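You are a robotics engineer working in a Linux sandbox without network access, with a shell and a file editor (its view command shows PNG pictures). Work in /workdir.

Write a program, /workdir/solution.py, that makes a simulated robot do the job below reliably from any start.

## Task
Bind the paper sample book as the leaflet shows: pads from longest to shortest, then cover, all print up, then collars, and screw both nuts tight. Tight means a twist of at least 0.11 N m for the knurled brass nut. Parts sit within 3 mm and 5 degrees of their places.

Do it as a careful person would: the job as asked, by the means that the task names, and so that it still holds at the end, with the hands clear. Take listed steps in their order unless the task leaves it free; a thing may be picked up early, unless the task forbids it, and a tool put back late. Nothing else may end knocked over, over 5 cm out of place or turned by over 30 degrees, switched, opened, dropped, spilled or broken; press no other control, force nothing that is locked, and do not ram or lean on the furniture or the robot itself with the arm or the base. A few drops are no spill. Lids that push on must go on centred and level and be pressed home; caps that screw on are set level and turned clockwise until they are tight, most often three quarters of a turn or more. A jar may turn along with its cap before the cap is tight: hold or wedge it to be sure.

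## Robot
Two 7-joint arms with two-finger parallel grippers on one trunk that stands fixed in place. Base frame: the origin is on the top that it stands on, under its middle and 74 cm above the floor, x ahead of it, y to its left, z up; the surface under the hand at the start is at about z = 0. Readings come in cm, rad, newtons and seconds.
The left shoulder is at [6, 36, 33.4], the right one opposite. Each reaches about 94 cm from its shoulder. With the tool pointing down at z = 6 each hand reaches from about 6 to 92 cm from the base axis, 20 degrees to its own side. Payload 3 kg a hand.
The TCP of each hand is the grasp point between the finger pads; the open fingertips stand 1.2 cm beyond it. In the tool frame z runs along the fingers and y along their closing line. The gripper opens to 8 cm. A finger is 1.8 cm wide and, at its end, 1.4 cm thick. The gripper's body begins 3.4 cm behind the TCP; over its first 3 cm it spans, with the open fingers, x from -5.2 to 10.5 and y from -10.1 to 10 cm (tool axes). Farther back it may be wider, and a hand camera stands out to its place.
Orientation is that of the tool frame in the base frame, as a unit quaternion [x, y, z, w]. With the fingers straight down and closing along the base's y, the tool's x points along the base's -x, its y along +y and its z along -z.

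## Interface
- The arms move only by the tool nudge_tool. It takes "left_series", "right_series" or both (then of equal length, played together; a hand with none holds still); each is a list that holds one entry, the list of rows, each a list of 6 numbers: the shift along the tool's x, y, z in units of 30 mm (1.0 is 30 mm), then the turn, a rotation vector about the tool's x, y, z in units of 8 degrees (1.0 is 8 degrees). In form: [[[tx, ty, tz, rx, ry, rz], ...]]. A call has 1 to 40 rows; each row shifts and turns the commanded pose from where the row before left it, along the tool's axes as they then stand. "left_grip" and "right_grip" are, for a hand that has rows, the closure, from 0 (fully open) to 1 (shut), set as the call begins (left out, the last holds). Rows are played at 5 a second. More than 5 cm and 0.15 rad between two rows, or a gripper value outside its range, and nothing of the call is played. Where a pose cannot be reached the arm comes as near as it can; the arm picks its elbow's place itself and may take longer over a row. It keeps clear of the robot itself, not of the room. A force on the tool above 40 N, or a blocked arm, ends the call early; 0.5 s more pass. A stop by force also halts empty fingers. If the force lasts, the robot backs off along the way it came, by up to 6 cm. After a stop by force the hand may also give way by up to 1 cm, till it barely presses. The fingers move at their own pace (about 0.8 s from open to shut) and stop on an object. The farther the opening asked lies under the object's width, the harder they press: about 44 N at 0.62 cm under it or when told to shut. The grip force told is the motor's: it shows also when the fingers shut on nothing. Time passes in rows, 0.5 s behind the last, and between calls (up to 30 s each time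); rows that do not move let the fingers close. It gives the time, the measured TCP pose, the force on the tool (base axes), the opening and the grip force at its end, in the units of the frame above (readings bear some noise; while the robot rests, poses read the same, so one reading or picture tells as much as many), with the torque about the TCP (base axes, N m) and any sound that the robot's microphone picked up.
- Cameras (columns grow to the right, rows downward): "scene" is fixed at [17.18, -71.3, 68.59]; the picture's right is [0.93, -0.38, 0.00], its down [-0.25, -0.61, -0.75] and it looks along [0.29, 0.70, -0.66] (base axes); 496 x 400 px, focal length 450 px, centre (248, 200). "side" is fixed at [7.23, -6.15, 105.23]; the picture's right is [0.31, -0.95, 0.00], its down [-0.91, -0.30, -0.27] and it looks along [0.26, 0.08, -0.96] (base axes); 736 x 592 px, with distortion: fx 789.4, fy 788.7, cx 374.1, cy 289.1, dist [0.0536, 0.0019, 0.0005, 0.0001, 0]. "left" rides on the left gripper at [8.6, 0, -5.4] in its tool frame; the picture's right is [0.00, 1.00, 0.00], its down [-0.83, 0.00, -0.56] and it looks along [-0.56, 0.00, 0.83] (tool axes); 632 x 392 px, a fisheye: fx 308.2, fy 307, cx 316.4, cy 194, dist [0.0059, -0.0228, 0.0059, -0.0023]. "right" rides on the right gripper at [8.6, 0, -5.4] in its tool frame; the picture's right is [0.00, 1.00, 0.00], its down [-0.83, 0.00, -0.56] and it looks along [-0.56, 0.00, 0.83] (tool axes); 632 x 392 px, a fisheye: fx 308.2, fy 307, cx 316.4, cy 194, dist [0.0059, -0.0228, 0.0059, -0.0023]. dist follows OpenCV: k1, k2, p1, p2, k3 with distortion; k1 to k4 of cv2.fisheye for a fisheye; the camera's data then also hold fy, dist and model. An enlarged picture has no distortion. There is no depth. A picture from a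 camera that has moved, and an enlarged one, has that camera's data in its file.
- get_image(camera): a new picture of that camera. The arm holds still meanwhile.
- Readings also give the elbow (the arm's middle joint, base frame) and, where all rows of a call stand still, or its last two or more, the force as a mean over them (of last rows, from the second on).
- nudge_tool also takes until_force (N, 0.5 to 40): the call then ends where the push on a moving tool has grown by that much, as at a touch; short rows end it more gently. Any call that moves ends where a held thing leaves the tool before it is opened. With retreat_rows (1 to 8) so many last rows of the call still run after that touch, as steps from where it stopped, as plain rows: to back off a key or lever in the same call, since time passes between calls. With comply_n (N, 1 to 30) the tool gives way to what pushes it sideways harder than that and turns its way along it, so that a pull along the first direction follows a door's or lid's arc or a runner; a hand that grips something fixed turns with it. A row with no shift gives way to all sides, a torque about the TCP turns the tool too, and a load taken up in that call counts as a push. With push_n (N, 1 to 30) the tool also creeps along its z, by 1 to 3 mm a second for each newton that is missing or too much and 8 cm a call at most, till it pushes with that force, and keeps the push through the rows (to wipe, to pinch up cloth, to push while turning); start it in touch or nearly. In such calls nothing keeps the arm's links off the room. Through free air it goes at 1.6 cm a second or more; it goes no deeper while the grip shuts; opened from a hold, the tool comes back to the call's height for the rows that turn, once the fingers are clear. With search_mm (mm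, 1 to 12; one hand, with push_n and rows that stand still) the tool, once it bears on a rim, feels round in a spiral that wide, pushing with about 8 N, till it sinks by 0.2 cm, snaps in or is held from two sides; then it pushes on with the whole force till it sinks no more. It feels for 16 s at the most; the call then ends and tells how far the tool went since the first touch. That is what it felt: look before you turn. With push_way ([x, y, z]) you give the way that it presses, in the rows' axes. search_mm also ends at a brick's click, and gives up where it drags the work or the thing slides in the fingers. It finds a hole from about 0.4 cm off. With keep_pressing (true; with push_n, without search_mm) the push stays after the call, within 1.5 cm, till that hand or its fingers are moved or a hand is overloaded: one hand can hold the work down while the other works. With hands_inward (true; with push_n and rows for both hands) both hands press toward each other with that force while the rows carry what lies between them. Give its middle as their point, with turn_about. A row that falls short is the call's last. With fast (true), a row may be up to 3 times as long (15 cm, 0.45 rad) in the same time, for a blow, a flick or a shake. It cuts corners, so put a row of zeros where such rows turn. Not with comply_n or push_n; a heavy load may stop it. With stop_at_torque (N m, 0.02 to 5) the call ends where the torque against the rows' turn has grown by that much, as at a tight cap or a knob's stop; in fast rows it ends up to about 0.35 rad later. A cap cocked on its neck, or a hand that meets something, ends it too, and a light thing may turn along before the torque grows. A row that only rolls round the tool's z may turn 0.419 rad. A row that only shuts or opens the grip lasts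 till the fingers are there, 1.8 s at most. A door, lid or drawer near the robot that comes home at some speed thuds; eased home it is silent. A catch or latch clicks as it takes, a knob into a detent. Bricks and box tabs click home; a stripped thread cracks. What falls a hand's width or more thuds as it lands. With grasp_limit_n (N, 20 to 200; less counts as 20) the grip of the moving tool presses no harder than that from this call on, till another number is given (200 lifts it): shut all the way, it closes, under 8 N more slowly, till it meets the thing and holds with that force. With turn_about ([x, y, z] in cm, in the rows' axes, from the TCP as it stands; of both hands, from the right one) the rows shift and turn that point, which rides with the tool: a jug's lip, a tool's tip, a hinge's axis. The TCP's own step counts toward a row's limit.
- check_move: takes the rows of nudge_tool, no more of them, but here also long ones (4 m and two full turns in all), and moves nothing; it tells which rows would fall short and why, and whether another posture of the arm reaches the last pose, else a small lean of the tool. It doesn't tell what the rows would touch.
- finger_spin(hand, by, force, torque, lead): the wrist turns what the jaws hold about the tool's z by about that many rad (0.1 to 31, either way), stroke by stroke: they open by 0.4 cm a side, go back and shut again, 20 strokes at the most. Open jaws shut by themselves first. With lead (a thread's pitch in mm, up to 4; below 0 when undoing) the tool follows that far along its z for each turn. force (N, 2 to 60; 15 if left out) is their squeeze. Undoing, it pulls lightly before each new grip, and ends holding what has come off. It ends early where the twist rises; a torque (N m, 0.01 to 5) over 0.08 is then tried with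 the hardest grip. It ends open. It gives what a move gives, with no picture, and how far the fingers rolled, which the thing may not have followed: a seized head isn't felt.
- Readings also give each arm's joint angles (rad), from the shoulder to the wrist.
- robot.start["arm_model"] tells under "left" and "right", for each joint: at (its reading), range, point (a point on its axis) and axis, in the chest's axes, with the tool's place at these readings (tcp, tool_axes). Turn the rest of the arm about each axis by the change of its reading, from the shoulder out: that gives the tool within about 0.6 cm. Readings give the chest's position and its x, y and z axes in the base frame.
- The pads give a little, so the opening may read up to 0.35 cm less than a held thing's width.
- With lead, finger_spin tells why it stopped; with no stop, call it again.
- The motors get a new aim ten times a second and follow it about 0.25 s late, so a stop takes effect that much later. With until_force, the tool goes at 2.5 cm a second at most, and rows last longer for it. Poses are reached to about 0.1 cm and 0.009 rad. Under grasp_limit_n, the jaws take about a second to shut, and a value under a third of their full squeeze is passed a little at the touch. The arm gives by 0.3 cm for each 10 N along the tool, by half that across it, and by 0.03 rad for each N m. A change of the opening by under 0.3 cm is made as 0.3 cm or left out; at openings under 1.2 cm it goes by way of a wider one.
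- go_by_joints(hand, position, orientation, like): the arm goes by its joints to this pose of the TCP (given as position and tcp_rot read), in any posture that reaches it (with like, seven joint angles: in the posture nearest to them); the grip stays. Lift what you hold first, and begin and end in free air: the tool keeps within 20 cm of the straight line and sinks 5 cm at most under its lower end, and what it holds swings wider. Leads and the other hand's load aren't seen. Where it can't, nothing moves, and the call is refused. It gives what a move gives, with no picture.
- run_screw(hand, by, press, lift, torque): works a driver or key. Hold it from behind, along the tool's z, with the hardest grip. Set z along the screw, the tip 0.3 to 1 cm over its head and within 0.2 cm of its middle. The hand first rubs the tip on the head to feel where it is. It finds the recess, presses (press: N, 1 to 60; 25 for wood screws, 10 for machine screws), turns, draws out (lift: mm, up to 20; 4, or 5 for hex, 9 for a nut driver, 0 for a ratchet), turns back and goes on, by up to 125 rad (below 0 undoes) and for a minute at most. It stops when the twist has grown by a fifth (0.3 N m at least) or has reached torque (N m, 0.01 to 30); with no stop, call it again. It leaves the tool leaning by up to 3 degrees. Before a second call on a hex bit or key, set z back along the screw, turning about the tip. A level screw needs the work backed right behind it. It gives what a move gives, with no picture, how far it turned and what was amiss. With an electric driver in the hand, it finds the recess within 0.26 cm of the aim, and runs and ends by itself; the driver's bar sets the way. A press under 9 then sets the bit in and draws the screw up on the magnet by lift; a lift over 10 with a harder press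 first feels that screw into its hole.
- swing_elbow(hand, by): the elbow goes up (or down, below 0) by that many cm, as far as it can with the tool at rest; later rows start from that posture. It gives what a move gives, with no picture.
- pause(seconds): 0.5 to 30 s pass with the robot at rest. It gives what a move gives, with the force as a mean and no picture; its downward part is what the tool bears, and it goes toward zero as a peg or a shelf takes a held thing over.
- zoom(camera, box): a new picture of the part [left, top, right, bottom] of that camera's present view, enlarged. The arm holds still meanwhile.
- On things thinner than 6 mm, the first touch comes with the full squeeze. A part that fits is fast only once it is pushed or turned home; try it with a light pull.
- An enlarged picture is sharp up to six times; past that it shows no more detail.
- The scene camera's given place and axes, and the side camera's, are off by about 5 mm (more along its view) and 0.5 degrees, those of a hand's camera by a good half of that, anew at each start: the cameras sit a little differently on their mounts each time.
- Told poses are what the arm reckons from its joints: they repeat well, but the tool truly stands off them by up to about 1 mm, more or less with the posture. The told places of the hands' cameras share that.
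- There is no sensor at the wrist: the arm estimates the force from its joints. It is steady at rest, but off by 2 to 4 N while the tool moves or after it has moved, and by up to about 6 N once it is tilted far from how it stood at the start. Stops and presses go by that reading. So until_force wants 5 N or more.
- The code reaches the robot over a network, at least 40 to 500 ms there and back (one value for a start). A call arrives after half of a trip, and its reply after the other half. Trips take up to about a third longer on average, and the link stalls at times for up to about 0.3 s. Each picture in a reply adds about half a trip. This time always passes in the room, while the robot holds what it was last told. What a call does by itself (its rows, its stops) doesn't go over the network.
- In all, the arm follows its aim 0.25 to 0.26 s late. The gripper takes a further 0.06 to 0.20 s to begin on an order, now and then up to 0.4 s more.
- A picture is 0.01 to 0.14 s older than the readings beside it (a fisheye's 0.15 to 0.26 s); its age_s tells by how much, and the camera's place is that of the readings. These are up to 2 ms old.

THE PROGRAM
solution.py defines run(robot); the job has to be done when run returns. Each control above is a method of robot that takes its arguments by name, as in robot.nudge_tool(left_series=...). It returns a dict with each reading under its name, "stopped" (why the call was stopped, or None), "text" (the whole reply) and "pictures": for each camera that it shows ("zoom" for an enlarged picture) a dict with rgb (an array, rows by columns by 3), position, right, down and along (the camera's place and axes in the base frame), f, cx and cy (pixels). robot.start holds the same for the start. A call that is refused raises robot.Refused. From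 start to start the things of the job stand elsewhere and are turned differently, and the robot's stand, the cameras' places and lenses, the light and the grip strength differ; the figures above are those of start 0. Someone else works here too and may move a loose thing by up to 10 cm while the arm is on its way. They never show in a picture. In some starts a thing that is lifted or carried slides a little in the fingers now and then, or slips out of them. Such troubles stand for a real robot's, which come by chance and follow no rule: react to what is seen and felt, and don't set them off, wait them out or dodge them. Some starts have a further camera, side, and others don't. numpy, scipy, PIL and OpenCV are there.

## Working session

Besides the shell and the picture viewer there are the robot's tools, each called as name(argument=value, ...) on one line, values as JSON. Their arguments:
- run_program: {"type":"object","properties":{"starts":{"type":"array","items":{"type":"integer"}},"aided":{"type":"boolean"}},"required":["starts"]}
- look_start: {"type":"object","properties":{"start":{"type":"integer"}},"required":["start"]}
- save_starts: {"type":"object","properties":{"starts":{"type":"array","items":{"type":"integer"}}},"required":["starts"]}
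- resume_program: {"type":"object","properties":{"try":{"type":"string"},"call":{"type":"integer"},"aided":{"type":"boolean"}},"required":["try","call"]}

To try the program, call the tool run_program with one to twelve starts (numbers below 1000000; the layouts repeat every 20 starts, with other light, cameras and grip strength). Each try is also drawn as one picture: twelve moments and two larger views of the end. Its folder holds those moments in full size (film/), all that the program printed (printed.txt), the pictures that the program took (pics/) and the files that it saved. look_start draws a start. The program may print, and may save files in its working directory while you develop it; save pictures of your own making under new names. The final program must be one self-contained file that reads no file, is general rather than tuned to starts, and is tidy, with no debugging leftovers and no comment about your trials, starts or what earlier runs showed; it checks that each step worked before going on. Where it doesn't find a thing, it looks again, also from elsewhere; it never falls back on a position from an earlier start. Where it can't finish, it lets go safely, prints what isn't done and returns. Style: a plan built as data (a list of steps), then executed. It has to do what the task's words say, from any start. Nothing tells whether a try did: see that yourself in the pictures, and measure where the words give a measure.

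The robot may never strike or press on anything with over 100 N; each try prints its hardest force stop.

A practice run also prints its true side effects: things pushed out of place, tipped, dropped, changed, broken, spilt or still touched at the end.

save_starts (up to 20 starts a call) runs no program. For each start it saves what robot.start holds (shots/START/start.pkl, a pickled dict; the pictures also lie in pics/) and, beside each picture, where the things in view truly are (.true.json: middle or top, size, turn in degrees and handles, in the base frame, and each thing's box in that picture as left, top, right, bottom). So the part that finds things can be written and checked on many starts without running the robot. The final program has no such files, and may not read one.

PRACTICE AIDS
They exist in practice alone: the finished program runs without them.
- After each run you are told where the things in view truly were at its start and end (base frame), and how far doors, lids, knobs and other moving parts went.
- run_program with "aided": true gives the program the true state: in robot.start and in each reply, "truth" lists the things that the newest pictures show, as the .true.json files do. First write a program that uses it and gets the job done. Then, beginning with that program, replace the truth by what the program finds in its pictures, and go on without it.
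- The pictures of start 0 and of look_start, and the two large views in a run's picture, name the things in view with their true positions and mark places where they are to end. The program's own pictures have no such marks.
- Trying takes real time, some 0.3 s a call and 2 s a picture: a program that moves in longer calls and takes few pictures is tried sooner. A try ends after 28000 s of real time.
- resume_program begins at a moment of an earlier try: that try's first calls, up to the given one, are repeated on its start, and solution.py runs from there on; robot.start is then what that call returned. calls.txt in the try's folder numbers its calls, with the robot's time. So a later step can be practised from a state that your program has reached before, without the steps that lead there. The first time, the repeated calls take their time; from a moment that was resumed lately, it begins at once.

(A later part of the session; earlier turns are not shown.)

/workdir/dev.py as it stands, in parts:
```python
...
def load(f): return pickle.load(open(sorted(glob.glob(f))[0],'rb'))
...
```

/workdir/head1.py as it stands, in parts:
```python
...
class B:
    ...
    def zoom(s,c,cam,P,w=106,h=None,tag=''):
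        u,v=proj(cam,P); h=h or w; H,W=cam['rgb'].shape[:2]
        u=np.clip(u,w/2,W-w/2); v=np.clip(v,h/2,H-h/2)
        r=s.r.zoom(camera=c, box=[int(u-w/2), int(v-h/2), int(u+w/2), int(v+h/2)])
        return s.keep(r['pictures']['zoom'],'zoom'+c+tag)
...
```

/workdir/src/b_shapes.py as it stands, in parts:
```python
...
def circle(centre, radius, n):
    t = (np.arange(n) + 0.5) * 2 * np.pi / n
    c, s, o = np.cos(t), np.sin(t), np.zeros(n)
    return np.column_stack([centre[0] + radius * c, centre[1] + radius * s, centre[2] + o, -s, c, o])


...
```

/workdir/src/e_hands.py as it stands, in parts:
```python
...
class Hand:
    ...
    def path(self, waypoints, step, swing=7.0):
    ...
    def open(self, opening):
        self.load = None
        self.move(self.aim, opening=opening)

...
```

```bash
cd /workdir; grep -h "feel<\|settle<reach\|hover_over_nut" runs/052_start205/log.txt runs/052_start206/log.txt runs/052_start208/log.txt | grep "nut" | cut -c1-190 | awk 'NR%6==0' | head -40; head -50 runs/057_start226/calls.txt >/dev/null; grep -n "nudge_tool\|zoom\|get_image\|go_by" runs/057_start226/calls.txt | sed -n '/^9[0-9][0-9]:/,$p' | head -80 | cut -d: -f2 | tr '\n' ';'
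```

```text
  #618 l travel<hover_over_nut<gap_under_nut t1006.2 r1189 [27.45 4.50 11.63] y-47 p-0 o2.32/0 F[-1 -0 2] M[-0.05 -0.17 0.05]    [0.30 -0.02 0.68 2.79 0.03 0.37 0.13]
  #682 l travel<hover_over_nut<gap_under_nut t1156.5 r1708 [27.45 4.49 11.65] y-47 p0 o2.32/0 F[-2 0 1] M[-0.08 -0.37 0.07]    [0.51 -0.02 0.47 2.79 0.02 0.38 0.13]
  #701 l settle<reach_for_nut<run_nut_down t1181.5 r1766 [31.15 4.40 10.39] y49 p-0 o2.32/0 F[-2 1 -0] M[-0.10 -0.29 -0.03]    
  #766 l travel<hover_over_nut<reach_for_nut t1327.3 r2350 [27.68 4.48 11.67] y49 p-0 o2.32/0 F[-2 1 0] M[-0.20 -0.25 0.10]    [0.58 -0.02 0.39 2.78 0.01 0.38 1.82]
  #799 l travel<hover_over_nut<reach_for_nut t1379.7 r2703 [31.10 4.63 11.66] y53 p-0 o2.24/0 F[-3 -1 -0] M[0.00 -0.40 0.09]    [0.35 0.04 0.53 2.72 -0.05 0.39 1.86]
  #851 l travel<hover_over_nut<reach_for_nut t1459.1 r3285 [27.53 4.38 11.67] y52 p-0 o2.24/0 F[-2 2 2] M[-0.36 -0.27 0.15]    [0.10 -0.02 0.88 2.78 0.04 0.37 1.87]
  #915 l settle<reach_for_nut t1540.5 r3849 [31.18 4.65 10.41] y53 p-0 o2.28/0 F[-1 -0 1] M[-0.17 -0.18 0.19]    
  #596 l feel<enter<add_nut t884.7 r1144 [31.34 15.85 8.73] y39 p-1 o1.72/29 F[1 0 4] M[-0.12 0.29 0.00]    
  #627 l feel<reach_for_nut<run_nut_down t926.6 r1188 [27.66 15.79 8.18] y50 p-0 o2.26/0 F[-2 0 -0] M[-0.18 -0.33 0.19]    
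  #697 l settle<reach_for_nut<run_nut_down t1070.0 r1758 [31.12 15.46 10.33] y46 p-0 o2.34/0 F[0 -1 2] M[0.15 -0.09 0.09]    
  #762 l travel<hover_over_nut<reach_for_nut t1204.8 r2360 [27.71 15.73 11.61] y45 p-0 o2.34/0 F[1 -0 -0] M[-0.10 0.14 -0.05]    [-0.09 -0.37 1.09 3.00 0.81 0.45 1.01]
  #814 l settle<reach_for_nut<tighten_nut t1279.7 r2887 [31.28 15.65 10.29] y49 p-0 o2.30/0 F[1 -1 -1] M[-0.05 0.05 -0.06]    
  #919 l travel<hover_over_nut t1411.6 r3951 [31.40 15.64 11.63] y49 p-0 o2.26/0 F[0 -0 -2] M[-0.28 -0.14 -0.09]    [-1.63 0.23 2.16 2.94 -0.55 0.39 1.90]
  #491 l feel<enter<add_nut t716.7 r945 [27.68 10.77 9.24] y42 p-0 o1.65/26 F[1 1 -1] M[0.09 0.18 -0.06]    
  #564 l travel<hover_over_nut<reach_for_nut t796.4 r1041 [27.60 10.75 11.64] y51 p0 o2.31/0 F[1 -0 -1] M[0.07 0.22 0.04]    [0.21 -0.17 0.74 2.93 0.35 0.36 1.51]
  #616 l travel<hover_over_nut<gap_under_nut t906.9 r1382 [27.65 10.73 11.66] y-49 p-0 o2.28/0 F[1 0 -0] M[0.01 0.23 0.10]    [0.71 -0.14 0.17 2.94 0.10 0.34 -0.07]
  #635 l settle<reach_for_nut<run_nut_down t926.9 r1402 [31.14 10.72 10.41] y50 p1 o2.28/0 F[0 -1 -1] M[0.15 0.20 0.13]    
  #696 l travel<hover_over_nut<reach_for_nut t1049.2 r1742 [27.56 10.73 11.65] y50 p0 o2.34/0 F[0 -0 -2] M[0.06 -0.01 0.01]    [0.56 -0.14 0.35 2.94 0.16 0.34 1.63]
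  #765 l travel<hover_over_nut<reach_for_nut t1140.2 r2401 [31.08 10.84 11.62] y51 p0 o2.31/0 F[-0 1 -2] M[-0.09 0.08 0.06]    [0.31 -0.09 0.51 2.87 0.14 0.36 1.57]
  #850 l travel<hover_over_nut t1254.0 r3227 [27.51 10.79 11.63] y51 p0 o2.28/0 F[2 0 -0] M[0.03 0.27 -0.07]    [0.09 -0.20 0.90 2.93 0.46 0.37 1.43]
  #916 l travel<hover_over_nut<reach_for_nut t1323.5 r3769 [31.18 10.79 11.63] y51 p0 o2.28/0 F[1 2 -2] M[-0.10 0.34 0.04]    [-0.13 -0.12 0.99 2.86 0.30 0.37 1.46]
914 1117.3 s nudge_tool;915 1117.3 s zoom;916 1117.4 s zoom;919 1119.2 s nudge_tool;920 1119.3 s zoom;921 1119.4 s zoom;938 1130.2 s nudge_tool;939 1130.3 s zoom;940 1130.4 s zoom;948 1135.7 s nudge_tool;949 1135.8 s zoom;950 1135.9 s zoom;953 1149.5 s nudge_tool;954 1149.6 s zoom;955 1149.7 s zoom;958 1151.2 s nudge_tool;959 1151.2 s zoom;960 1151.3 s zoom;963 1162.2 s nudge_tool;964 1162.2 s zoom;965 1162.3 s zoom;968 1163.8 s nudge_tool;969 1163.8 s zoom;970 1164.0 s zoom;973 1175.1 s nudge_tool;974 1175.2 s zoom;975 1175.2 s get_image;978 1176.5 s nudge_tool;979 1176.6 s zoom;980 1176.7 s get_image;983 1181.4 s nudge_tool;984 1181.5 s zoom;985 1181.6 s zoom;988 1183.1 s nudge_tool;989 1183.2 s zoom;990 1183.3 s zoom;993 1195.2 s nudge_tool;994 1195.2 s zoom;995 1195.3 s zoom;998 1197.5 s nudge_tool;999 1197.5 s zoom;1000 1197.6 s zoom;1003 1210.0 s nudge_tool;1004 1210.0 s zoom;1005 1210.1 s zoom;1008 1211.6 s nudge_tool;1009 1211.7 s zoom;1010 1211.8 s zoom;1013 1221.5 s nudge_tool;1014 1221.5 s zoom;1015 1221.6 s zoom;1018 1223.1 s nudge_tool;1019 1223.2 s zoom;1020 1223.2 s zoom;1023 1234.3 s nudge_tool;1024 1234.4 s zoom;1025 1234.5 s zoom;1034 1240.7 s nudge_tool;1035 1240.7 s zoom;1036 1240.8 s zoom;1039 1254.5 s nudge_tool;1040 1254.5 s zoom;1041 1254.6 s zoom;1044 1256.1 s nudge_tool;1045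 1256.2 s zoom;1046 1256.3 s zoom;1049 1266.0 s nudge_tool;1050 1266.0 s zoom;1051 1266.1 s zoom;1054 1268.0 s nudge_tool;1055 1268.0 s zoom;1056 1268.1 s zoom;1073 1281.0 s nudge_tool;1074 1281.0 s zoom;1075 1281.1 s zoom;1078 1282.8 s nudge_tool;1079 1282.9 s zoom;1080 1283.0 s zoom;1097 1294.5 s nudge_tool;1098 1294.5 s zoom;
```

```bash
cd /workdir; ls -t exp | head -3; cat exp/$(ls -t exp | head -1); grep -v "fit[0-9]" runs/054_*/log.txt | cut -c1-200 | tail -60
```

```text
e7.py
e6.py
stage.py

def _mz(h): return h.read('moment')[2]
_V = []
def _yaws(b, i, tag=''):
    v = b.left.look(b.nuts[i].pose.p + box_corners((1.2, 1.2, 1)))
    T = [t for t in _S.get('truth') or [] if 'nut' in t['name'] and np.linalg.norm((b.book @ b.nuts[i].seat.p - t['centre'])[:2]) < 1.5]
    B = [t['yaw'] for t in _S.get('truth') or [] if 'back' in t['name']]
    y = T[0]['yaw'] if T else np.nan
    _V.append(dict(rgb=cv2.imencode('.png', v.rgb)[1], free=cv2.imencode('.png', v.free)[1], p=v.camera.p, R=v.camera.R, focal=v.focal, centre=v.centre, dist=v.dist,
                   nut=b.nuts[i].pose.p, i=i, yaw=y, tag=tag, tool=(b.left.pose.p, b.left.pose.R)))
    pickle.dump(_V, open('views.pkl', 'wb'))
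    return y, (B or [np.nan])[0]
def _stroke(b, i, tag):
    L = b.left
    L.roll(2 * STROKE, 0.0); L.roll(-2 * STROKE, NUT_CLEAR)
    _log('  TT', tag, i, _yaws(b, i, 'stroke'))
def _holds(b, i, tag, n=6, wait=3):
    L = b.left
    for k in range(n):
        L.roll(6, 0.0); m0 = _mz(L); o = L.opening; y0 = _yaws(b, i, 'hold0')
        L.link.call('pause', seconds=wait); m1 = _mz(L); y1 = _yaws(b, i, 'hold1')
        L.open(NUT_CLEAR); m2 = _mz(L)
        _log('  TT hold', tag, i, y0, y1, 'first %.2f mean %.2f base %.2f o%.2f' % (m0 - m2, m1 - m2, m2, o))
    L.roll(-6 * n, NUT_CLEAR)
    _log('  TT after holds', i, _yaws(b, i, 'stroke'))
def _slow(b, i):
    L = b.left
    L.play([L.aim @ Pose(R=turn(Z, a)) for a in np.linspace(0, 72, 80)], 0.0, grasp_limit_n=200); L.roll(-72, NUT_CLEAR)
    _log('  TT slow', i, _yaws(b, i, 'stroke'))
def _pressed(b, i, push):
    L = b.left; top = L.aim
    short = L.feel(L.aim.shifted(-1.5 * Z)); z = L.pose.p[2]
    L.play([L.aim @ Pose(R=turn(Z, a)) for a in (0, 0, 0, 0, *np.linspace(0, 2 * STROKE, 11))], 0.0, grasp_limit_n=200, push_n=push)
    _log('  TT pushed: short %.2f z %.2f -> %.2f' % (short, z, L.pose.p[2]), _f(L.read('force'), 0), L.link.reading['text'][-300:].replace('\n', ' '))
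    L.aim = L.pose
    L.move(L.aim.shifted(0.1 * Z), opening=NUT_CLEAR); L.move(L.aim.at_height(top.p[2]), step=0.5)
    L.roll(-2 * STROKE, NUT_CLEAR); L.settle(b.around_nut(i, STROKE))
    _log('  TT pressed', push, i, _yaws(b, i, 'stroke'))
def _experiment(b):
    L = b.left
    b.hover_over_nut(0, STROKE)
    b.right.close(20); b.right.open(6.0)
    for i, n in ((0, 2), (1, 3), (0, 2), (1, 2)):
        b.reach_for_nut(i); _log('  TT reach', i, _yaws(b, i, 'stroke'))
        for k in range(n): _stroke(b, i, 'quick')
        if (i, n) != (1, 2): b.leave_nut()
    for i in (1, 0):
        if i == 0: b.reach_for_nut(0); _log('  TT reach', i, _yaws(b, i, 'stroke')); _stroke(b, i, 'quick'); _stroke(b, i, 'quick')
        _holds(b, i, 'before'); _slow(b, i)
        try:
            for push in (20, 30): _pressed(b, i, push)
        except Setback: b.leave_nut(); b.reach_for_nut(i)
        _holds(b, i, 'after')
        b.leave_nut()
    b.right.open(FULL_OPENING)
  #902 l open t1420.8 r1327 [31.87 6.29 8.11] y36 p0 o2.34/0 F[-0 -0 0] M[0.04 0.17 0.06]    
  TT hold after 1 (129.0, -92.0) (129.0, -92.0) first 0.05 mean -0.01 base 0.06 o1.74
  #903 l roll t1422.1 r1333 [31.84 6.28 8.11] y30 p0 o1.73/20 F[-2 -1 0] M[0.16 0.00 0.06]    
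  #905 r  t1426.2 r1367 [29.41 -11.48 2.10] y89 p-25 o5.97/0 F[-2 -1 1] M[0.10 -0.17 -0.09]    
  #907 l open t1428.1 r1377 [31.84 6.28 8.10] y30 p0 o2.30/0 F[-2 -2 -0] M[0.14 0.00 0.03]    
  TT hold after 1 (129.0, -92.0) (129.0, -92.0) first 0.03 mean -0.02 base 0.03 o1.73
  #908 l roll t1429.4 r1383 [31.86 6.30 8.20] y23 p0 o1.68/20 F[-2 -1 3] M[0.18 0.03 -0.02]    
  #910 r  t1433.4 r1418 [29.41 -11.48 2.10] y89 p-25 o5.97/0 F[-2 -1 1] M[0.07 -0.18 -0.09]    
  #912 l open t1435.3 r1431 [31.86 6.29 8.20] y23 p0 o2.27/0 F[-1 -2 0] M[0.19 0.05 0.02]    
  TT hold after 1 (129.0, -92.0) (129.0, -92.0) first -0.04 mean -0.02 base 0.02 o1.68
  #913 l roll t1436.8 r1437 [31.87 6.26 8.20] y18 p0 o1.68/20 F[-1 -2 -1] M[0.14 -0.05 0.15]    
  #915 r  t1440.8 r1469 [29.40 -11.48 2.10] y89 p-25 o5.98/0 F[-3 -1 2] M[0.06 -0.16 -0.09]    
  #917 l open t1442.2 r1479 [31.86 6.27 8.19] y17 p0 o2.27/0 F[-2 -0 0] M[0.14 -0.04 0.01]    
  TT hold after 1 (128.0, -93.0) (128.0, -93.0) first 0.14 mean 0.11 base 0.01 o1.68
  #918 l roll t1443.7 r1489 [31.89 6.28 8.19] y12 p0 o1.71/20 F[-1 -0 -1] M[0.04 0.06 0.16]    
  #920 r  t1447.8 r1520 [29.40 -11.48 2.10] y89 p-25 o5.98/0 F[-3 -1 1] M[0.09 -0.16 -0.09]    
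  #922 l open t1449.8 r1534 [31.89 6.28 8.18] y12 p0 o2.30/0 F[-1 0 -1] M[0.05 0.06 0.01]    
  TT hold after 1 (128.0, -93.0) (128.0, -93.0) first 0.15 mean 0.12 base 0.01 o1.71
  #923 l roll t1451.0 r1542 [31.86 6.25 8.22] y48 p0 o2.30/0 F[-1 -2 1] M[0.11 -0.04 -0.07]    
  TT after holds 1 (128.0, -93.0)
  #925 l leave_nut t1452.6 r1552 [31.85 6.34 11.63] y48 p0 o2.30/0 F[-2 -1 -0] M[0.13 -0.19 0.01]    
  #927 l travel<hover_over_nut<reach_for_nut t1453.9 r1559 [28.31 6.52 11.60] y48 p0 o2.30/0 F[-0 0 -0] M[-0.01 0.10 0.02]    [0.41 -0.05 0.53 2.82 0.07 0.36 1.70]
  #929 l settle<reach_for_nut t1455.4 r1570 [28.33 6.50 10.32] y47 p0 o2.30/0 F[-0 0 1] M[-0.11 -0.03 0.08]    
  #930 l feel<reach_for_nut t1457.9 r1586 [28.37 6.42 8.16] y47 p0 o2.30/0 F[0 0 -0] M[-0.07 0.09 0.11]    
  TT reach 0 (156.0, -93.0)
  #932 l roll t1460.4 r1606 [28.35 6.47 8.13] y-53 p-0 o1.73/20 F[-1 -0 1] M[0.14 -0.02 -0.06]    
  #933 l roll t1462.7 r1619 [28.36 6.46 8.17] y47 p0 o2.32/0 F[-0 0 0] M[-0.01 -0.01 -0.05]    
  TT quick 0 (116.0, -93.0)
  #935 l roll t1465.3 r1638 [28.37 6.52 8.12] y-53 p0 o1.74/20 F[-2 2 2] M[0.03 -0.04 0.06]    
  #936 l roll t1467.4 r1652 [28.38 6.49 8.17] y47 p-0 o2.34/0 F[-1 1 -1] M[-0.01 -0.01 -0.03]    
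  TT quick 0 (109.0, -93.0)
  #938 l roll t1469.0 r1665 [28.37 6.47 8.17] y41 p-0 o1.68/20 F[-3 -0 1] M[-0.02 -0.17 -0.10]    
  #940 r  t1473.1 r1701 [29.41 -11.48 2.10] y89 p-25 o5.98/0 F[-2 -2 2] M[0.09 -0.17 -0.08]    
  #942 l open t1474.5 r1712 [28.38 6.47 8.16] y41 p0 o2.27/0 F[-3 -0 0] M[-0.02 -0.16 -0.06]    
  TT hold before 0 (109.0, -93.0) (110.0, -93.0) first -0.04 mean -0.05 base -0.06 o1.68
  #943 l roll t1475.8 r1721 [28.38 6.48 8.16] y35 p0 o1.68/20 F[-1 -0 1] M[-0.08 -0.07 0.10]    
  #945 r  t1479.8 r1756 [29.41 -11.48 2.10] y89 p-25 o5.98/0 F[-3 -2 2] M[0.08 -0.18 -0.09]    
  #947 l open t1481.3 r1769 [28.38 6.48 8.15] y35 p0 o2.27/0 F[-1 -0 1] M[-0.06 -0.10 -0.03]    
  TT hold before 0 (109.0, -93.0) (109.0, -93.0) first 0.13 mean 0.09 base -0.03 o1.68
  #948 l roll t1482.6 r1780 [28.39 6.48 8.15] y29 p0 o1.71/20 F[-1 -2 0] M[0.13 0.11 0.06]    
  #950 r  t1486.6 r1813 [29.40 -11.48 2.10] y89 p-25 o5.98/0 F[-3 -2 2] M[0.09 -0.19 -0.10]    
  #952 l open t1488.3 r1827 [28.40 6.48 8.15] y29 p0 o2.30/0 F[-1 -2 -0] M[0.12 0.08 -0.01]    
  TT hold before 0 (109.0, -93.0) (109.0, -93.0) first 0.07 mean 0.06 base -0.01 o1.71
  #953 l roll t1489.6 r1837 [28.36 6.48 8.15] y23 p0 o1.73/20 F[2 1 -1] M[0.03 0.02 0.07]    
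  #955 r  t1493.6 r1872 [29.40 -11.48 2.10] y89 p-25 o5.98/0 F[-3 -2 2] M[0.06 -0.19 -0.09]    
  #957 l open t1495.1 r1883 [28.37 6.48 8.15] y23 p0 o2.34/0 F[-0 -0 -1] M[0.03 0.03 -0.02]    
  TT hold before 0 (109.0, -93.0) (109.0, -93.0) first 0.09 mean 0.05 base -0.02 o1.73
  #958 l roll t1496.6 r1893 [28.38 6.48 8.15] y17 p0 o1.74/20 F[1 -1 -0] M[0.06 0.15 0.05]    
  #960 r  t1500.6 r1929 [29.41 -11.48 2.10] y89 p-25 o5.98/1 F[-3 -2 2] M[0.07 -0.17 -0.09]    
  #962 l open t1502.0 r1941 [28.38 6.48 8.14] y17 p0 o2.34/0 F[1 -1 -0] M[0.07 0.14 -0.01]    
  TT hold before 0 (109.0, -93.0) (109.0, -93.0) first 0.06 mean 0.02 base -0.01 o1.74
  #963 l roll t1503.3 r1951 [28.39 6.48 8.14] y11 p0 o1.73/20 F[-1 2 1] M[-0.16 0.04 0.11]    
  #965 r  t1507.4 r1987 [29.41 -11.48 2.10] y89 p-25 o5.98/1 F[-3 -2 2] M[0.09 -0.18 -0.09]    
  #967 l open t1509.3 r2002 [28.39 6.48 8.14] y11 p0 o2.32/0 F[-1 2 1] M[-0.16 0.02 0.09]    
  TT hold before 0 (109.0, -93.0) (109.0, -93.0) first 0.02 mean -0.06 base 0.09 o1.73
  #968 l roll t1510.6 r2010 [28.37 6.49 8.14] y47 p0 o2.32/0 F[-2 -1 -1] M[0.13 -0.20 -0.01]    
  TT after holds 0 (109.0, -93.0)
  #970 l  t1519.8 r2094 [28.34 6.48 8.13] y11 p0 o1.73/20 F[-2 0 0] M[-0.04 -0.03 -0.03]    
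  #971 l  t1528.5 r2171 [28.37 6.49 8.12] y-26 p0 o1.73/20 F[-1 2 0] M[-0.18 -0.05 0.08]    
== END real 2171 rss 168 MB
```

```bash
cd /workdir; grep -v "fit[0-9]" runs/054_*/log.txt | grep -B3 -A3 "TT push\|SETBACK" | cut -c1-420 | head -50
```

```text
  #869 l feel t1374.6 r1010 [31.82 5.73 7.00] y47 p-0 o2.27/0 F[1 0 -0] M[-0.14 0.14 0.13] STOP stopped in row 13 (left hand): the force on the tool changed by as much as was asked; the    
  #870 l feel t1376.1 r1024 [31.82 5.73 7.00] y47 p-0 o2.27/0 F[-0 0 -1] M[-0.13 0.02 0.08] STOP stopped in row 3 (left hand): the force on the tool changed by as much as was asked; the c   
  #871 l  t1380.7 r1073 [31.90 5.79 6.97] y-53 p-0 o1.71/20 F[-2 4 21] M[0.05 0.05 0.03]    
  TT pushed: short 0.34 z 7.00 -> 6.97 [-2 4 21] right_gripper_force: 0.6 right_joint angles: [-1.082, -0.634, 2.086, 2.775, 2.101, 0.813, -2.436] right_elbow: [1.99, -13.2, 56.49] left joints allow a turn about the tool's z of: [4.363, -2.793] chest position: [0.01, 0.0, 33.4] chest axes: [[1.0, 0.0, 0.0002], [0.0, 1.0, 0.0], [-0.0002, 0.0, 1.0]]
  #872 l  t1382.1 r1086 [32.02 5.90 6.94] y-53 p-0 o2.19/0 F[4 6 16] M[-0.04 0.23 -0.12]    
  #873 l  t1383.4 r1099 [31.82 5.74 7.70] y-53 p-0 o2.30/0 F[-3 -0 -0] M[0.12 -0.15 -0.06]    
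  #874 l roll t1385.3 r1112 [31.82 5.78 7.65] y47 p0 o2.30/0 F[-2 -1 0] M[0.10 -0.16 -0.03]    
--
  #883 l feel t1396.5 r1185 [31.81 5.76 6.98] y47 p0 o2.30/0 F[1 -1 2] M[0.19 0.22 0.12] STOP stopped in row 13 (left hand): the force on the tool changed by as much as was asked; the    
  #884 l feel t1397.5 r1195 [31.72 5.80 7.12] y47 p-0 o2.30/0 F[-1 -0 -0] M[-0.01 0.04 0.02]    
  #885 l  t1399.2 r1206 [31.75 5.80 6.99] y47 p-0 o1.78/20 F[-2 1 2] M[0.01 0.11 0.05] STOP stopped in row 1 (left hand): the force on the tool passed its limit at 40 N (the readings   
!! SETBACK the left hand did not get through: stopped in row 1 (left hand): the force on the tool passed its limit at 40 N (the readings are from after the stop); the commanded pose is now the measured one
  #886 l leave_nut t1400.5 r1215 [31.76 5.84 10.49] y47 p-1 o1.78/20 F[-1 0 -8] M[0.27 -0.11 0.03]    
  #888 l travel<hover_over_nut<reach_for_nut t1401.8 r1221 [31.85 5.80 11.68] y47 p0 o2.27/0 F[-1 -0 1] M[0.13 0.00 0.07]    [0.35 0.02 0.51 2.74 -0.02 0.39 1.70]
  #890 l settle<reach_for_nut t1403.6 r1223 [31.88 6.30 10.32] y48 p0 o2.27/0 F[-1 -1 1] M[0.05 -0.01 -0.02]    
```

```bash
cd /workdir; cat > t91.py <<'EOF'
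import json,glob,sys,numpy as np,os
run=sys.argv[1]
fs=sorted(glob.glob(f'runs/{run}/pics/*.json'),key=lambda f:int(os.path.basename(f).split('_')[0]))
for f in fs[-int(sys.argv[2]):]:
    j=json.load(open(f)); p=np.array(j['position']); a=np.array(j['along'])
    print(os.path.basename(f),np.round(p,1),'hits z=.5 at',np.round((p+a*(0.5-p[2])/a[2])[:2],1),'f',round(j['f']))
EOF
python3 t91.py 057_start226 100 | head -100 | awk '{print}' | cut -c1-90 | awk 'NR%2==1'
```

```text
888_zoom.json [36.5 24.3 15.5] hits z=.5 at [34.7 14.2] f 607
893_zoom.json [36.9  6.1 22.2] hits z=.5 at [51.7  6.2] f 709
898_zoom.json [30.9  6.2 15.2] hits z=.5 at [40.9  6.2] f 720
903_zoom.json [22.  11.  26.9] hits z=.5 at [40.1 10.9] f 713
908_zoom.json [16.1 10.9 19.9] hits z=.5 at [29.4 10.9] f 714
913_zoom.json [19.9 24.1 22.1] hits z=.5 at [34.7 24. ] f 719
924_zoom.json [37.9 32.8 15.2] hits z=.5 at [30.3 26.4] f 562
930_zoom.json [17.5 10.9 22.4] hits z=.5 at [32.6 10.9] f 714
935_zoom.json [11.5 11.  15.4] hits z=.5 at [21.7 11. ] f 716
940_zoom.json [19.9  6.1 22.2] hits z=.5 at [34.8  6.1] f 716
945_zoom.json [13.9  6.1 15.1] hits z=.5 at [23.9  6.1] f 718
964_zoom.json [46.5 42.1 23.5] hits z=.5 at [50.3 42.1] f 671
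969_zoom.json [30.8 42.1 15.2] hits z=.5 at [40.9 42. ] f 723
988_zoom.json [29.6 42.1 23.4] hits z=.5 at [33.5 42.1] f 666
998_zoom.json [37.9 50.8 15.3] hits z=.5 at [30.3 44.4] f 560
1004_zoom.json [ 36.8 -12.   22.2] hits z=.5 at [ 51.7 -11.8] f 713
1009_zoom.json [ 30.9 -12.   15.2] hits z=.5 at [ 41.  -11.9] f 721
1014_zoom.json [ 19.8 -11.9  22.1] hits z=.5 at [ 34.7 -11.9] f 712
1019_zoom.json [ 14.  -11.9  15.1] hits z=.5 at [ 24.  -11.9] f 717
1024_zoom.json [16.2 10.2 19. ] hits z=.5 at [28.8 10.3] f 2047
1029_zoom.json [19.2  4.2 18. ] hits z=.5 at [31.2  4.3] f 1706
1034_zoom.json [36.9 24.1 22.2] hits z=.5 at [51.8 24.1] f 716
1039_zoom.json [30.8 24.1 15.1] hits z=.5 at [40.9 24.1] f 717
1044_zoom.json [30.3 17.5 22.4] hits z=.5 at [37.8  4.5] f 638
1049_zoom.json [36.6 24.3 15.5] hits z=.5 at [34.9 14.3] f 609
1055_zoom.json [36.9  6.1 22.2] hits z=.5 at [51.7  6.2] f 712
1060_zoom.json [30.8  6.1 15.1] hits z=.5 at [40.9  6.2] f 720
1065_zoom.json [22.  10.9 26.9] hits z=.5 at [40.1 10.9] f 714
1070_zoom.json [16.  11.  19.9] hits z=.5 at [29.4 11. ] f 717
1075_zoom.json [19.9 24.1 22.1] hits z=.5 at [34.7 24.1] f 719
1086_zoom.json [38.  32.8 15.2] hits z=.5 at [30.3 26.4] f 560
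1091_zoom.json [17.5 11.  22.3] hits z=.5 at [32.6 10.9] f 717
1096_zoom.json [11.5 11.  15.3] hits z=.5 at [21.7 11. ] f 713
1101_zoom.json [19.9  6.1 22.1] hits z=.5 at [34.7  6.1] f 720
1106_zoom.json [13.8  6.1 15.1] hits z=.5 at [23.9  6.1] f 716
1126_zoom.json [46.6 42.2 23.5] hits z=.5 at [50.4 42.2] f 667
1131_zoom.json [30.8 42.1 15.2] hits z=.5 at [40.9 42.1] f 717
1150_zoom.json [29.5 42.1 23.4] hits z=.5 at [33.4 42.1] f 670
1160_zoom.json [37.9 50.8 15.2] hits z=.5 at [30.3 44.4] f 560
1165_zoom.json [ 36.9 -11.9  22.1] hits z=.5 at [ 51.6 -11.9] f 710
1170_zoom.json [ 30.9 -11.8  15.1] hits z=.5 at [ 40.9 -11.9] f 718
1175_zoom.json [ 19.9 -11.9  22.1] hits z=.5 at [ 34.7 -11.9] f 715
1180_zoom.json [ 13.9 -11.9  15.1] hits z=.5 at [ 23.9 -11.9] f 717
1229_left.json [15.3  0.1 35.4] hits z=.5 at [39.2  0.2] f 308
1277_left.json [15.3  0.1 35.4] hits z=.5 at [39.2  0.2] f 308
1324_left.json [15.3  0.1 35.4] hits z=.5 at [39.2  0.2] f 308
1371_left.json [15.3  0.1 35.4] hits z=.5 at [39.2  0.2] f 308
1418_left.json [15.3  0.1 35.4] hits z=.5 at [39.2  0.2] f 308
1465_left.json [15.3  0.1 35.4] hits z=.5 at [39.2  0.2] f 308
1512_left.json [15.3  0.1 35.4] hits z=.5 at [39.2  0.2] f 308
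```

View /workdir/runs/057_start226/film.png

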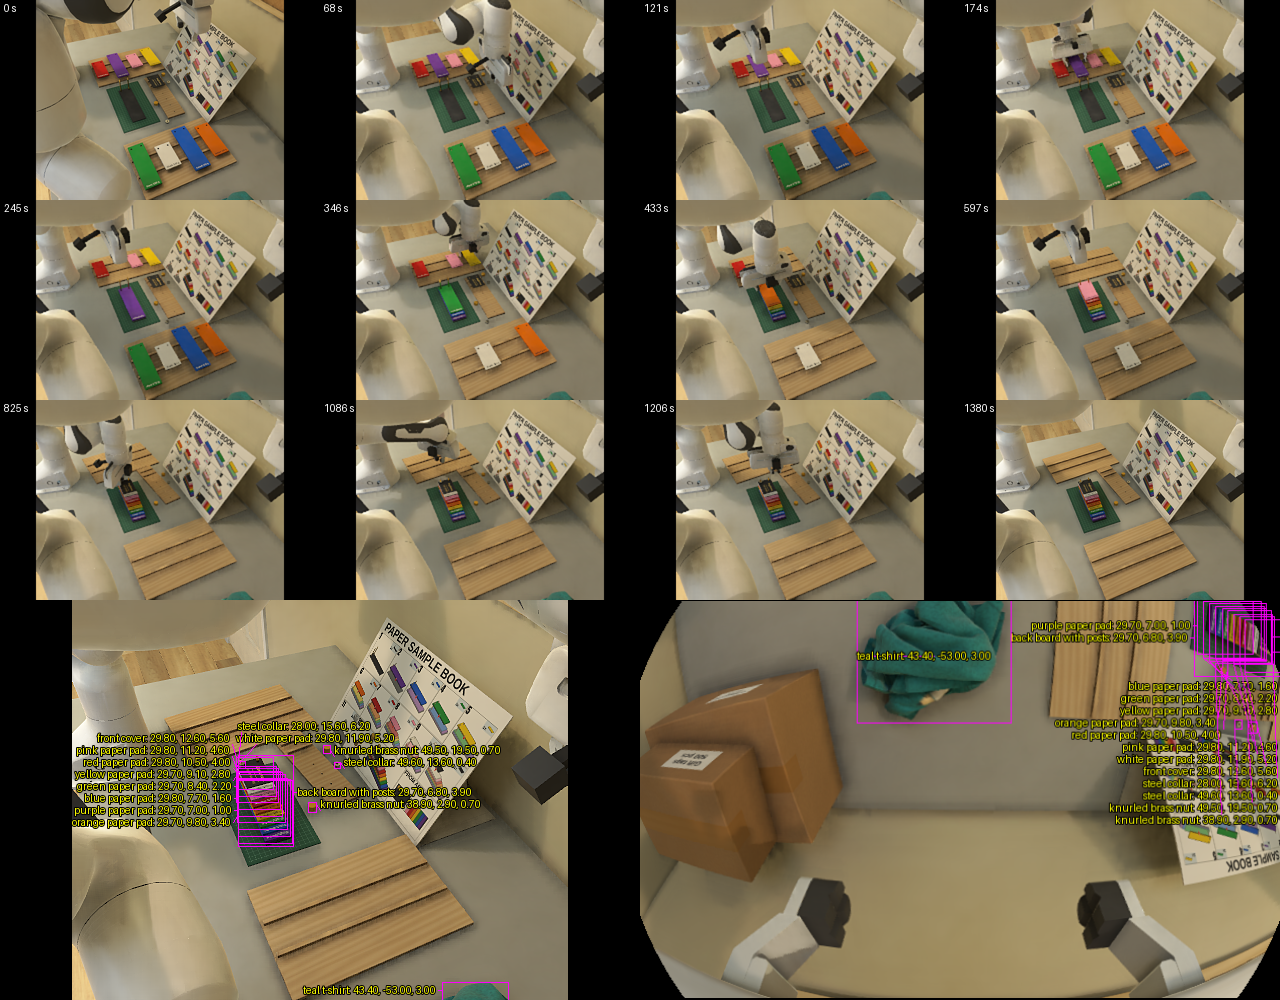

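```bash
cd /workdir; cat > t92.py <<'EOF'
import json,glob,sys,numpy as np,os,cv2
run=sys.argv[1]; P=np.array([float(v) for v in sys.argv[2].split(',')]); lo,hi=int(sys.argv[3]),int(sys.argv[4])
fs=sorted(glob.glob(f'runs/{run}/pics/*zoom.json'),key=lambda f:int(os.path.basename(f).split('_')[0]))
ims=[]
for f in fs:
    n=int(os.path.basename(f).split('_')[0])
    if not lo<=n<=hi: continue
    j=json.load(open(f)); p=np.array(j['position']); R=np.array([j['right'],j['down'],j['along']]); d=R@(P-p)
    im=cv2.imread(f[:-4]+'png'); u=j['cx']+j['f']*d[0]/d[2]; v=j['cy']+j['f']*d[1]/d[2]
    c=R.T@np.array([(im.shape[1]/2-j['cx'])/j['f'],(im.shape[0]/2-j['cy'])/j['f'],1]); c=p+c*(0.5-p[2])/c[2]
    ins=d[2]>0 and 0<u<im.shape[1] and 0<v<im.shape[0]
    print(n,np.round(p,1),'centre',np.round(c[:2],1),'f',round(j['f']),'IN' if ins else '')
    if ins:
        cv2.circle(im,(int(u),int(v)),int(2*j['f']/d[2]),(255,0,255),1); im=cv2.resize(im,(392,392)); cv2.putText(im,str(n),(3,18),0,0.6,(0,0,255),2); ims.append(im)
ims=ims[:12]; ims+=[ims[0]*0]*(-len(ims)%4)
cv2.imwrite('/tmp/o.jpg',np.vstack([np.hstack(ims[i:i+4]) for i in range(0,len(ims),4)]))
EOF
python3 t92.py 057_start226 49.6,13.6,0.4 30 75 | cut -c1-80; echo; python3 t92.py 057_start226 49.6,13.6,0.4 780 915 | cut -c1-80
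```

```text
36 [15.3  0.1 35.4] centre [32.8 20.9] f 1595 
41 [36.  -2.  22.1] centre [41.2 -7.9] f 697 
42 [36.  -2.  22.1] centre [41.2  3.8] f 700 IN
46 [29.9 -2.  15.1] centre [42.7 -8.6] f 715 
47 [29.9 -2.  15.1] centre [42.7  4.5] f 720 IN
52 [35.9 16.  22.2] centre [41.2 10.1] f 698 IN
53 [35.9 16.  22.2] centre [41.2 21.8] f 700 IN
57 [29.9 16.  15.2] centre [42.8  9.4] f 715 IN
58 [29.9 16.  15.2] centre [42.8 22.5] f 724 IN
63 [26.3 10.9 22.5] centre [31.6  5. ] f 699 
64 [26.3 10.9 22.5] centre [31.7 16.9] f 700 
68 [20.3 11.  15.5] centre [33.4  4.2] f 721 IN
69 [20.3 11.  15.5] centre [33.4 17.6] f 724 IN
75 [15.4  0.2 35.5] centre [33.1 20.9] f 1613 

780 [11.6 11.  15.4] centre [24.6  4.3] f 712 
781 [11.6 11.  15.4] centre [24.5 17.7] f 714 
786 [16.3 10.3 19. ] centre [33.2  6.8] f 2047 
791 [19.2  4.2 18. ] centre [31.8 11.3] f 1706 
796 [36.8 24.1 22.2] centre [42.1 18.3] f 719 IN
797 [36.8 24.1 22.2] centre [42.1 30. ] f 719 
801 [30.8 24.1 15.2] centre [43.6 17.6] f 722 IN
802 [30.8 24.1 15.2] centre [43.5 30.7] f 728 
806 [30.3 17.5 22.4] centre [33.2  7.6] f 637 
807 [30.3 17.5 22.4] centre [33.8 17. ] f 508 IN
811 [36.6 24.3 15.5] centre [33.6  5.8] f 608 
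812 [36.6 24.3 15.5] centre [33.3 16.6] f 474 
816 [36.9  6.1 22.2] centre [42.1  0.3] f 713 
817 [36.9  6.1 22.2] centre [42.1 11.9] f 717 IN
821 [30.9  6.1 15.2] centre [43.5 -0.4] f 721 
822 [30.9  6.1 15.2] centre [43.5 12.6] f 725 IN
826 [22.  11.  26.9] centre [28.5  3.8] f 706 
827 [22.  11.  26.9] centre [28.5 18.1] f 707 
832 [16.  11.  19.9] centre [33.   2.2] f 714 IN
833 [16.1 11.  19.9] centre [33.  19.7] f 718 IN
837 [19.9 24.  22.1] centre [25.1 18.3] f 713 
838 [19.9 24.  22.1] centre [25.1 29.9] f 712 
847 [37.9 32.9 15.2] centre [29.  18.7] f 561 
848 [37.9 32.9 15.2] centre [30.3 30.1] f 487 
852 [17.5 10.9 22.4] centre [22.9  5.2] f 716 
853 [17.5 10.9 22.4] centre [22.8 16.9] f 713 
857 [11.6 11.  15.4] centre [24.5  4.4] f 718 
858 [11.6 11.  15.4] centre [24.5 17.7] f 716 
862 [16.8 10.2 18.1] centre [32.8  6.9] f 2050 
867 [19.8  4.2 17.1] centre [31.6 10.8] f 1727 
872 [36.9 24.2 22.2] centre [42.1 18.3] f 716 IN
873 [36.9 24.2 22.2] centre [42.1 30. ] f 716 
877 [30.8 24.1 15.2] centre [43.6 17.6] f 721 IN
878 [30.8 24.1 15.2] centre [43.6 30.7] f 722 
883 [30.3 17.4 22.5] centre [33.2  7.6] f 637 
884 [30.3 17.4 22.5] centre [33.8 17.1] f 507 IN
888 [36.5 24.3 15.5] centre [33.6  5.6] f 607 
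889 [36.5 24.3 15.5] centre [33.3 16.5] f 473 
893 [36.9  6.1 22.2] centre [42.1  0.2] f 709 
894 [36.9  6.1 22.2] centre [42.2 11.9] f 711 IN
898 [30.9  6.2 15.2] centre [43.6 -0.4] f 720 
899 [30.9  6.2 15.2] centre [43.6 12.7] f 721 IN
903 [22.  11.  26.9] centre [28.4  3.9] f 713 
904 [22.  11.  26.9] centre [28.4 18.1] f 712 
908 [16.1 10.9 19.9] centre [32.9  2.3] f 714 IN
909 [16.1 10.9 19.9] centre [32.9 19.7] f 713 IN
913 [19.9 24.1 22.1] centre [25.1 18.3] f 719 
914 [19.9 24.1 22.1] centre [25.1 30. ] f 717 
```

```bash
cd /workdir; python3 t92.py 057_start226 49.6,13.6,0.4 76 779 | cut -c1-80 | tail -42;  python3 - <<'EOF'
import cv2,numpy as np
ims=[cv2.resize(cv2.imread(f'/workdir/runs/057_start226/pics/{n}_zoom.png'),(392,392)) for n in ('052','057','796','801','817','822','786','791')]
cv2.imwrite('/tmp/o.jpg',np.vstack([np.hstack(ims[:4]),np.hstack(ims[4:])]))
EOF
```

```text
586 [15.3  0.1 35.5] centre [33.1 20.7] f 1618 
587 [15.3  0.1 35.5] centre [45.8 27.9] f 1518 
613 [15.4  0.1 35.4] centre [33.1 20.7] f 1615 
614 [15.4  0.1 35.4] centre [45.5 27.7] f 1518 
636 [29.9 20.6 13.4] centre [30.1 -4.6] f 716 
637 [29.9 20.6 13.4] centre [29.5  8.5] f 582 
644 [29.8 23.3 11.3] centre [29.9  1.1] f 724 
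646 [29.8 23.3 10.6] centre [30.   2.4] f 721 
657 [15.4  0.2 35.5] centre [33.2 20.8] f 1606 
661 [28.6 -5.6 12.7] centre [39.8 -8.1] f 2032 
666 [ 31.5 -11.6  11.8] centre [39.7 -7.2] f 1736 
672 [30.6 -7.6 10.3] centre [39.8 -7.8] f 1861 
683 [23.9 19.3 15.3] centre [40.5  5.4] f 1505 
684 [23.9 19.3 15.3] centre [35.7 12. ] f 914 
692 [21.5 21.3 13.5] centre [36.2  9.1] f 1494 
695 [21.5 21.2 12.8] centre [35.3  9.6] f 1492 
699 [21.6 21.4 16.3] centre [32.3 12.4] f 1510 
705 [15.4  0.2 35.5] centre [33.2 20.9] f 1609 
709 [30.1 19.6 14.1] centre [42.4 17.1] f 2050 
714 [33.1 13.6 13.1] centre [42.  18.7] f 1710 
719 [36.8 24.1 22.2] centre [42.1 18.3] f 713 IN
720 [36.8 24.1 22.2] centre [42.1 29.9] f 716 
724 [30.8 24.1 15.2] centre [43.6 17.6] f 721 IN
725 [30.9 24.1 15.2] centre [43.6 30.7] f 726 
729 [30.4 17.5 22.4] centre [33.2  7.7] f 637 
730 [30.4 17.5 22.4] centre [33.9 17.1] f 506 IN
734 [36.5 24.3 15.4] centre [33.6  5.8] f 608 
735 [36.5 24.3 15.4] centre [33.2 16.6] f 471 
740 [36.8  6.1 22.2] centre [42.1  0.3] f 721 
741 [36.8  6.1 22.2] centre [42.1 12. ] f 722 IN
745 [30.8  6.1 15.2] centre [43.6 -0.3] f 722 
746 [30.8  6.1 15.2] centre [43.6 12.7] f 723 IN
750 [22.  11.  26.9] centre [28.4  3.9] f 716 
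751 [22.  11.  26.9] centre [28.4 18.1] f 714 
755 [16.  10.9 19.9] centre [33.   2.3] f 714 IN
756 [16.  10.9 19.9] centre [33.  19.7] f 717 IN
760 [19.9 24.1 22.1] centre [25.1 18.2] f 715 
761 [19.9 24.1 22.1] centre [25.1 30. ] f 714 
770 [37.9 32.9 15.2] centre [29.  18.7] f 561 
771 [37.9 32.9 15.2] centre [30.3 30.1] f 488 
775 [17.5 10.9 22.4] centre [22.9  5.2] f 720 
776 [17.5 10.9 22.4] centre [22.8 17. ] f 716 
```

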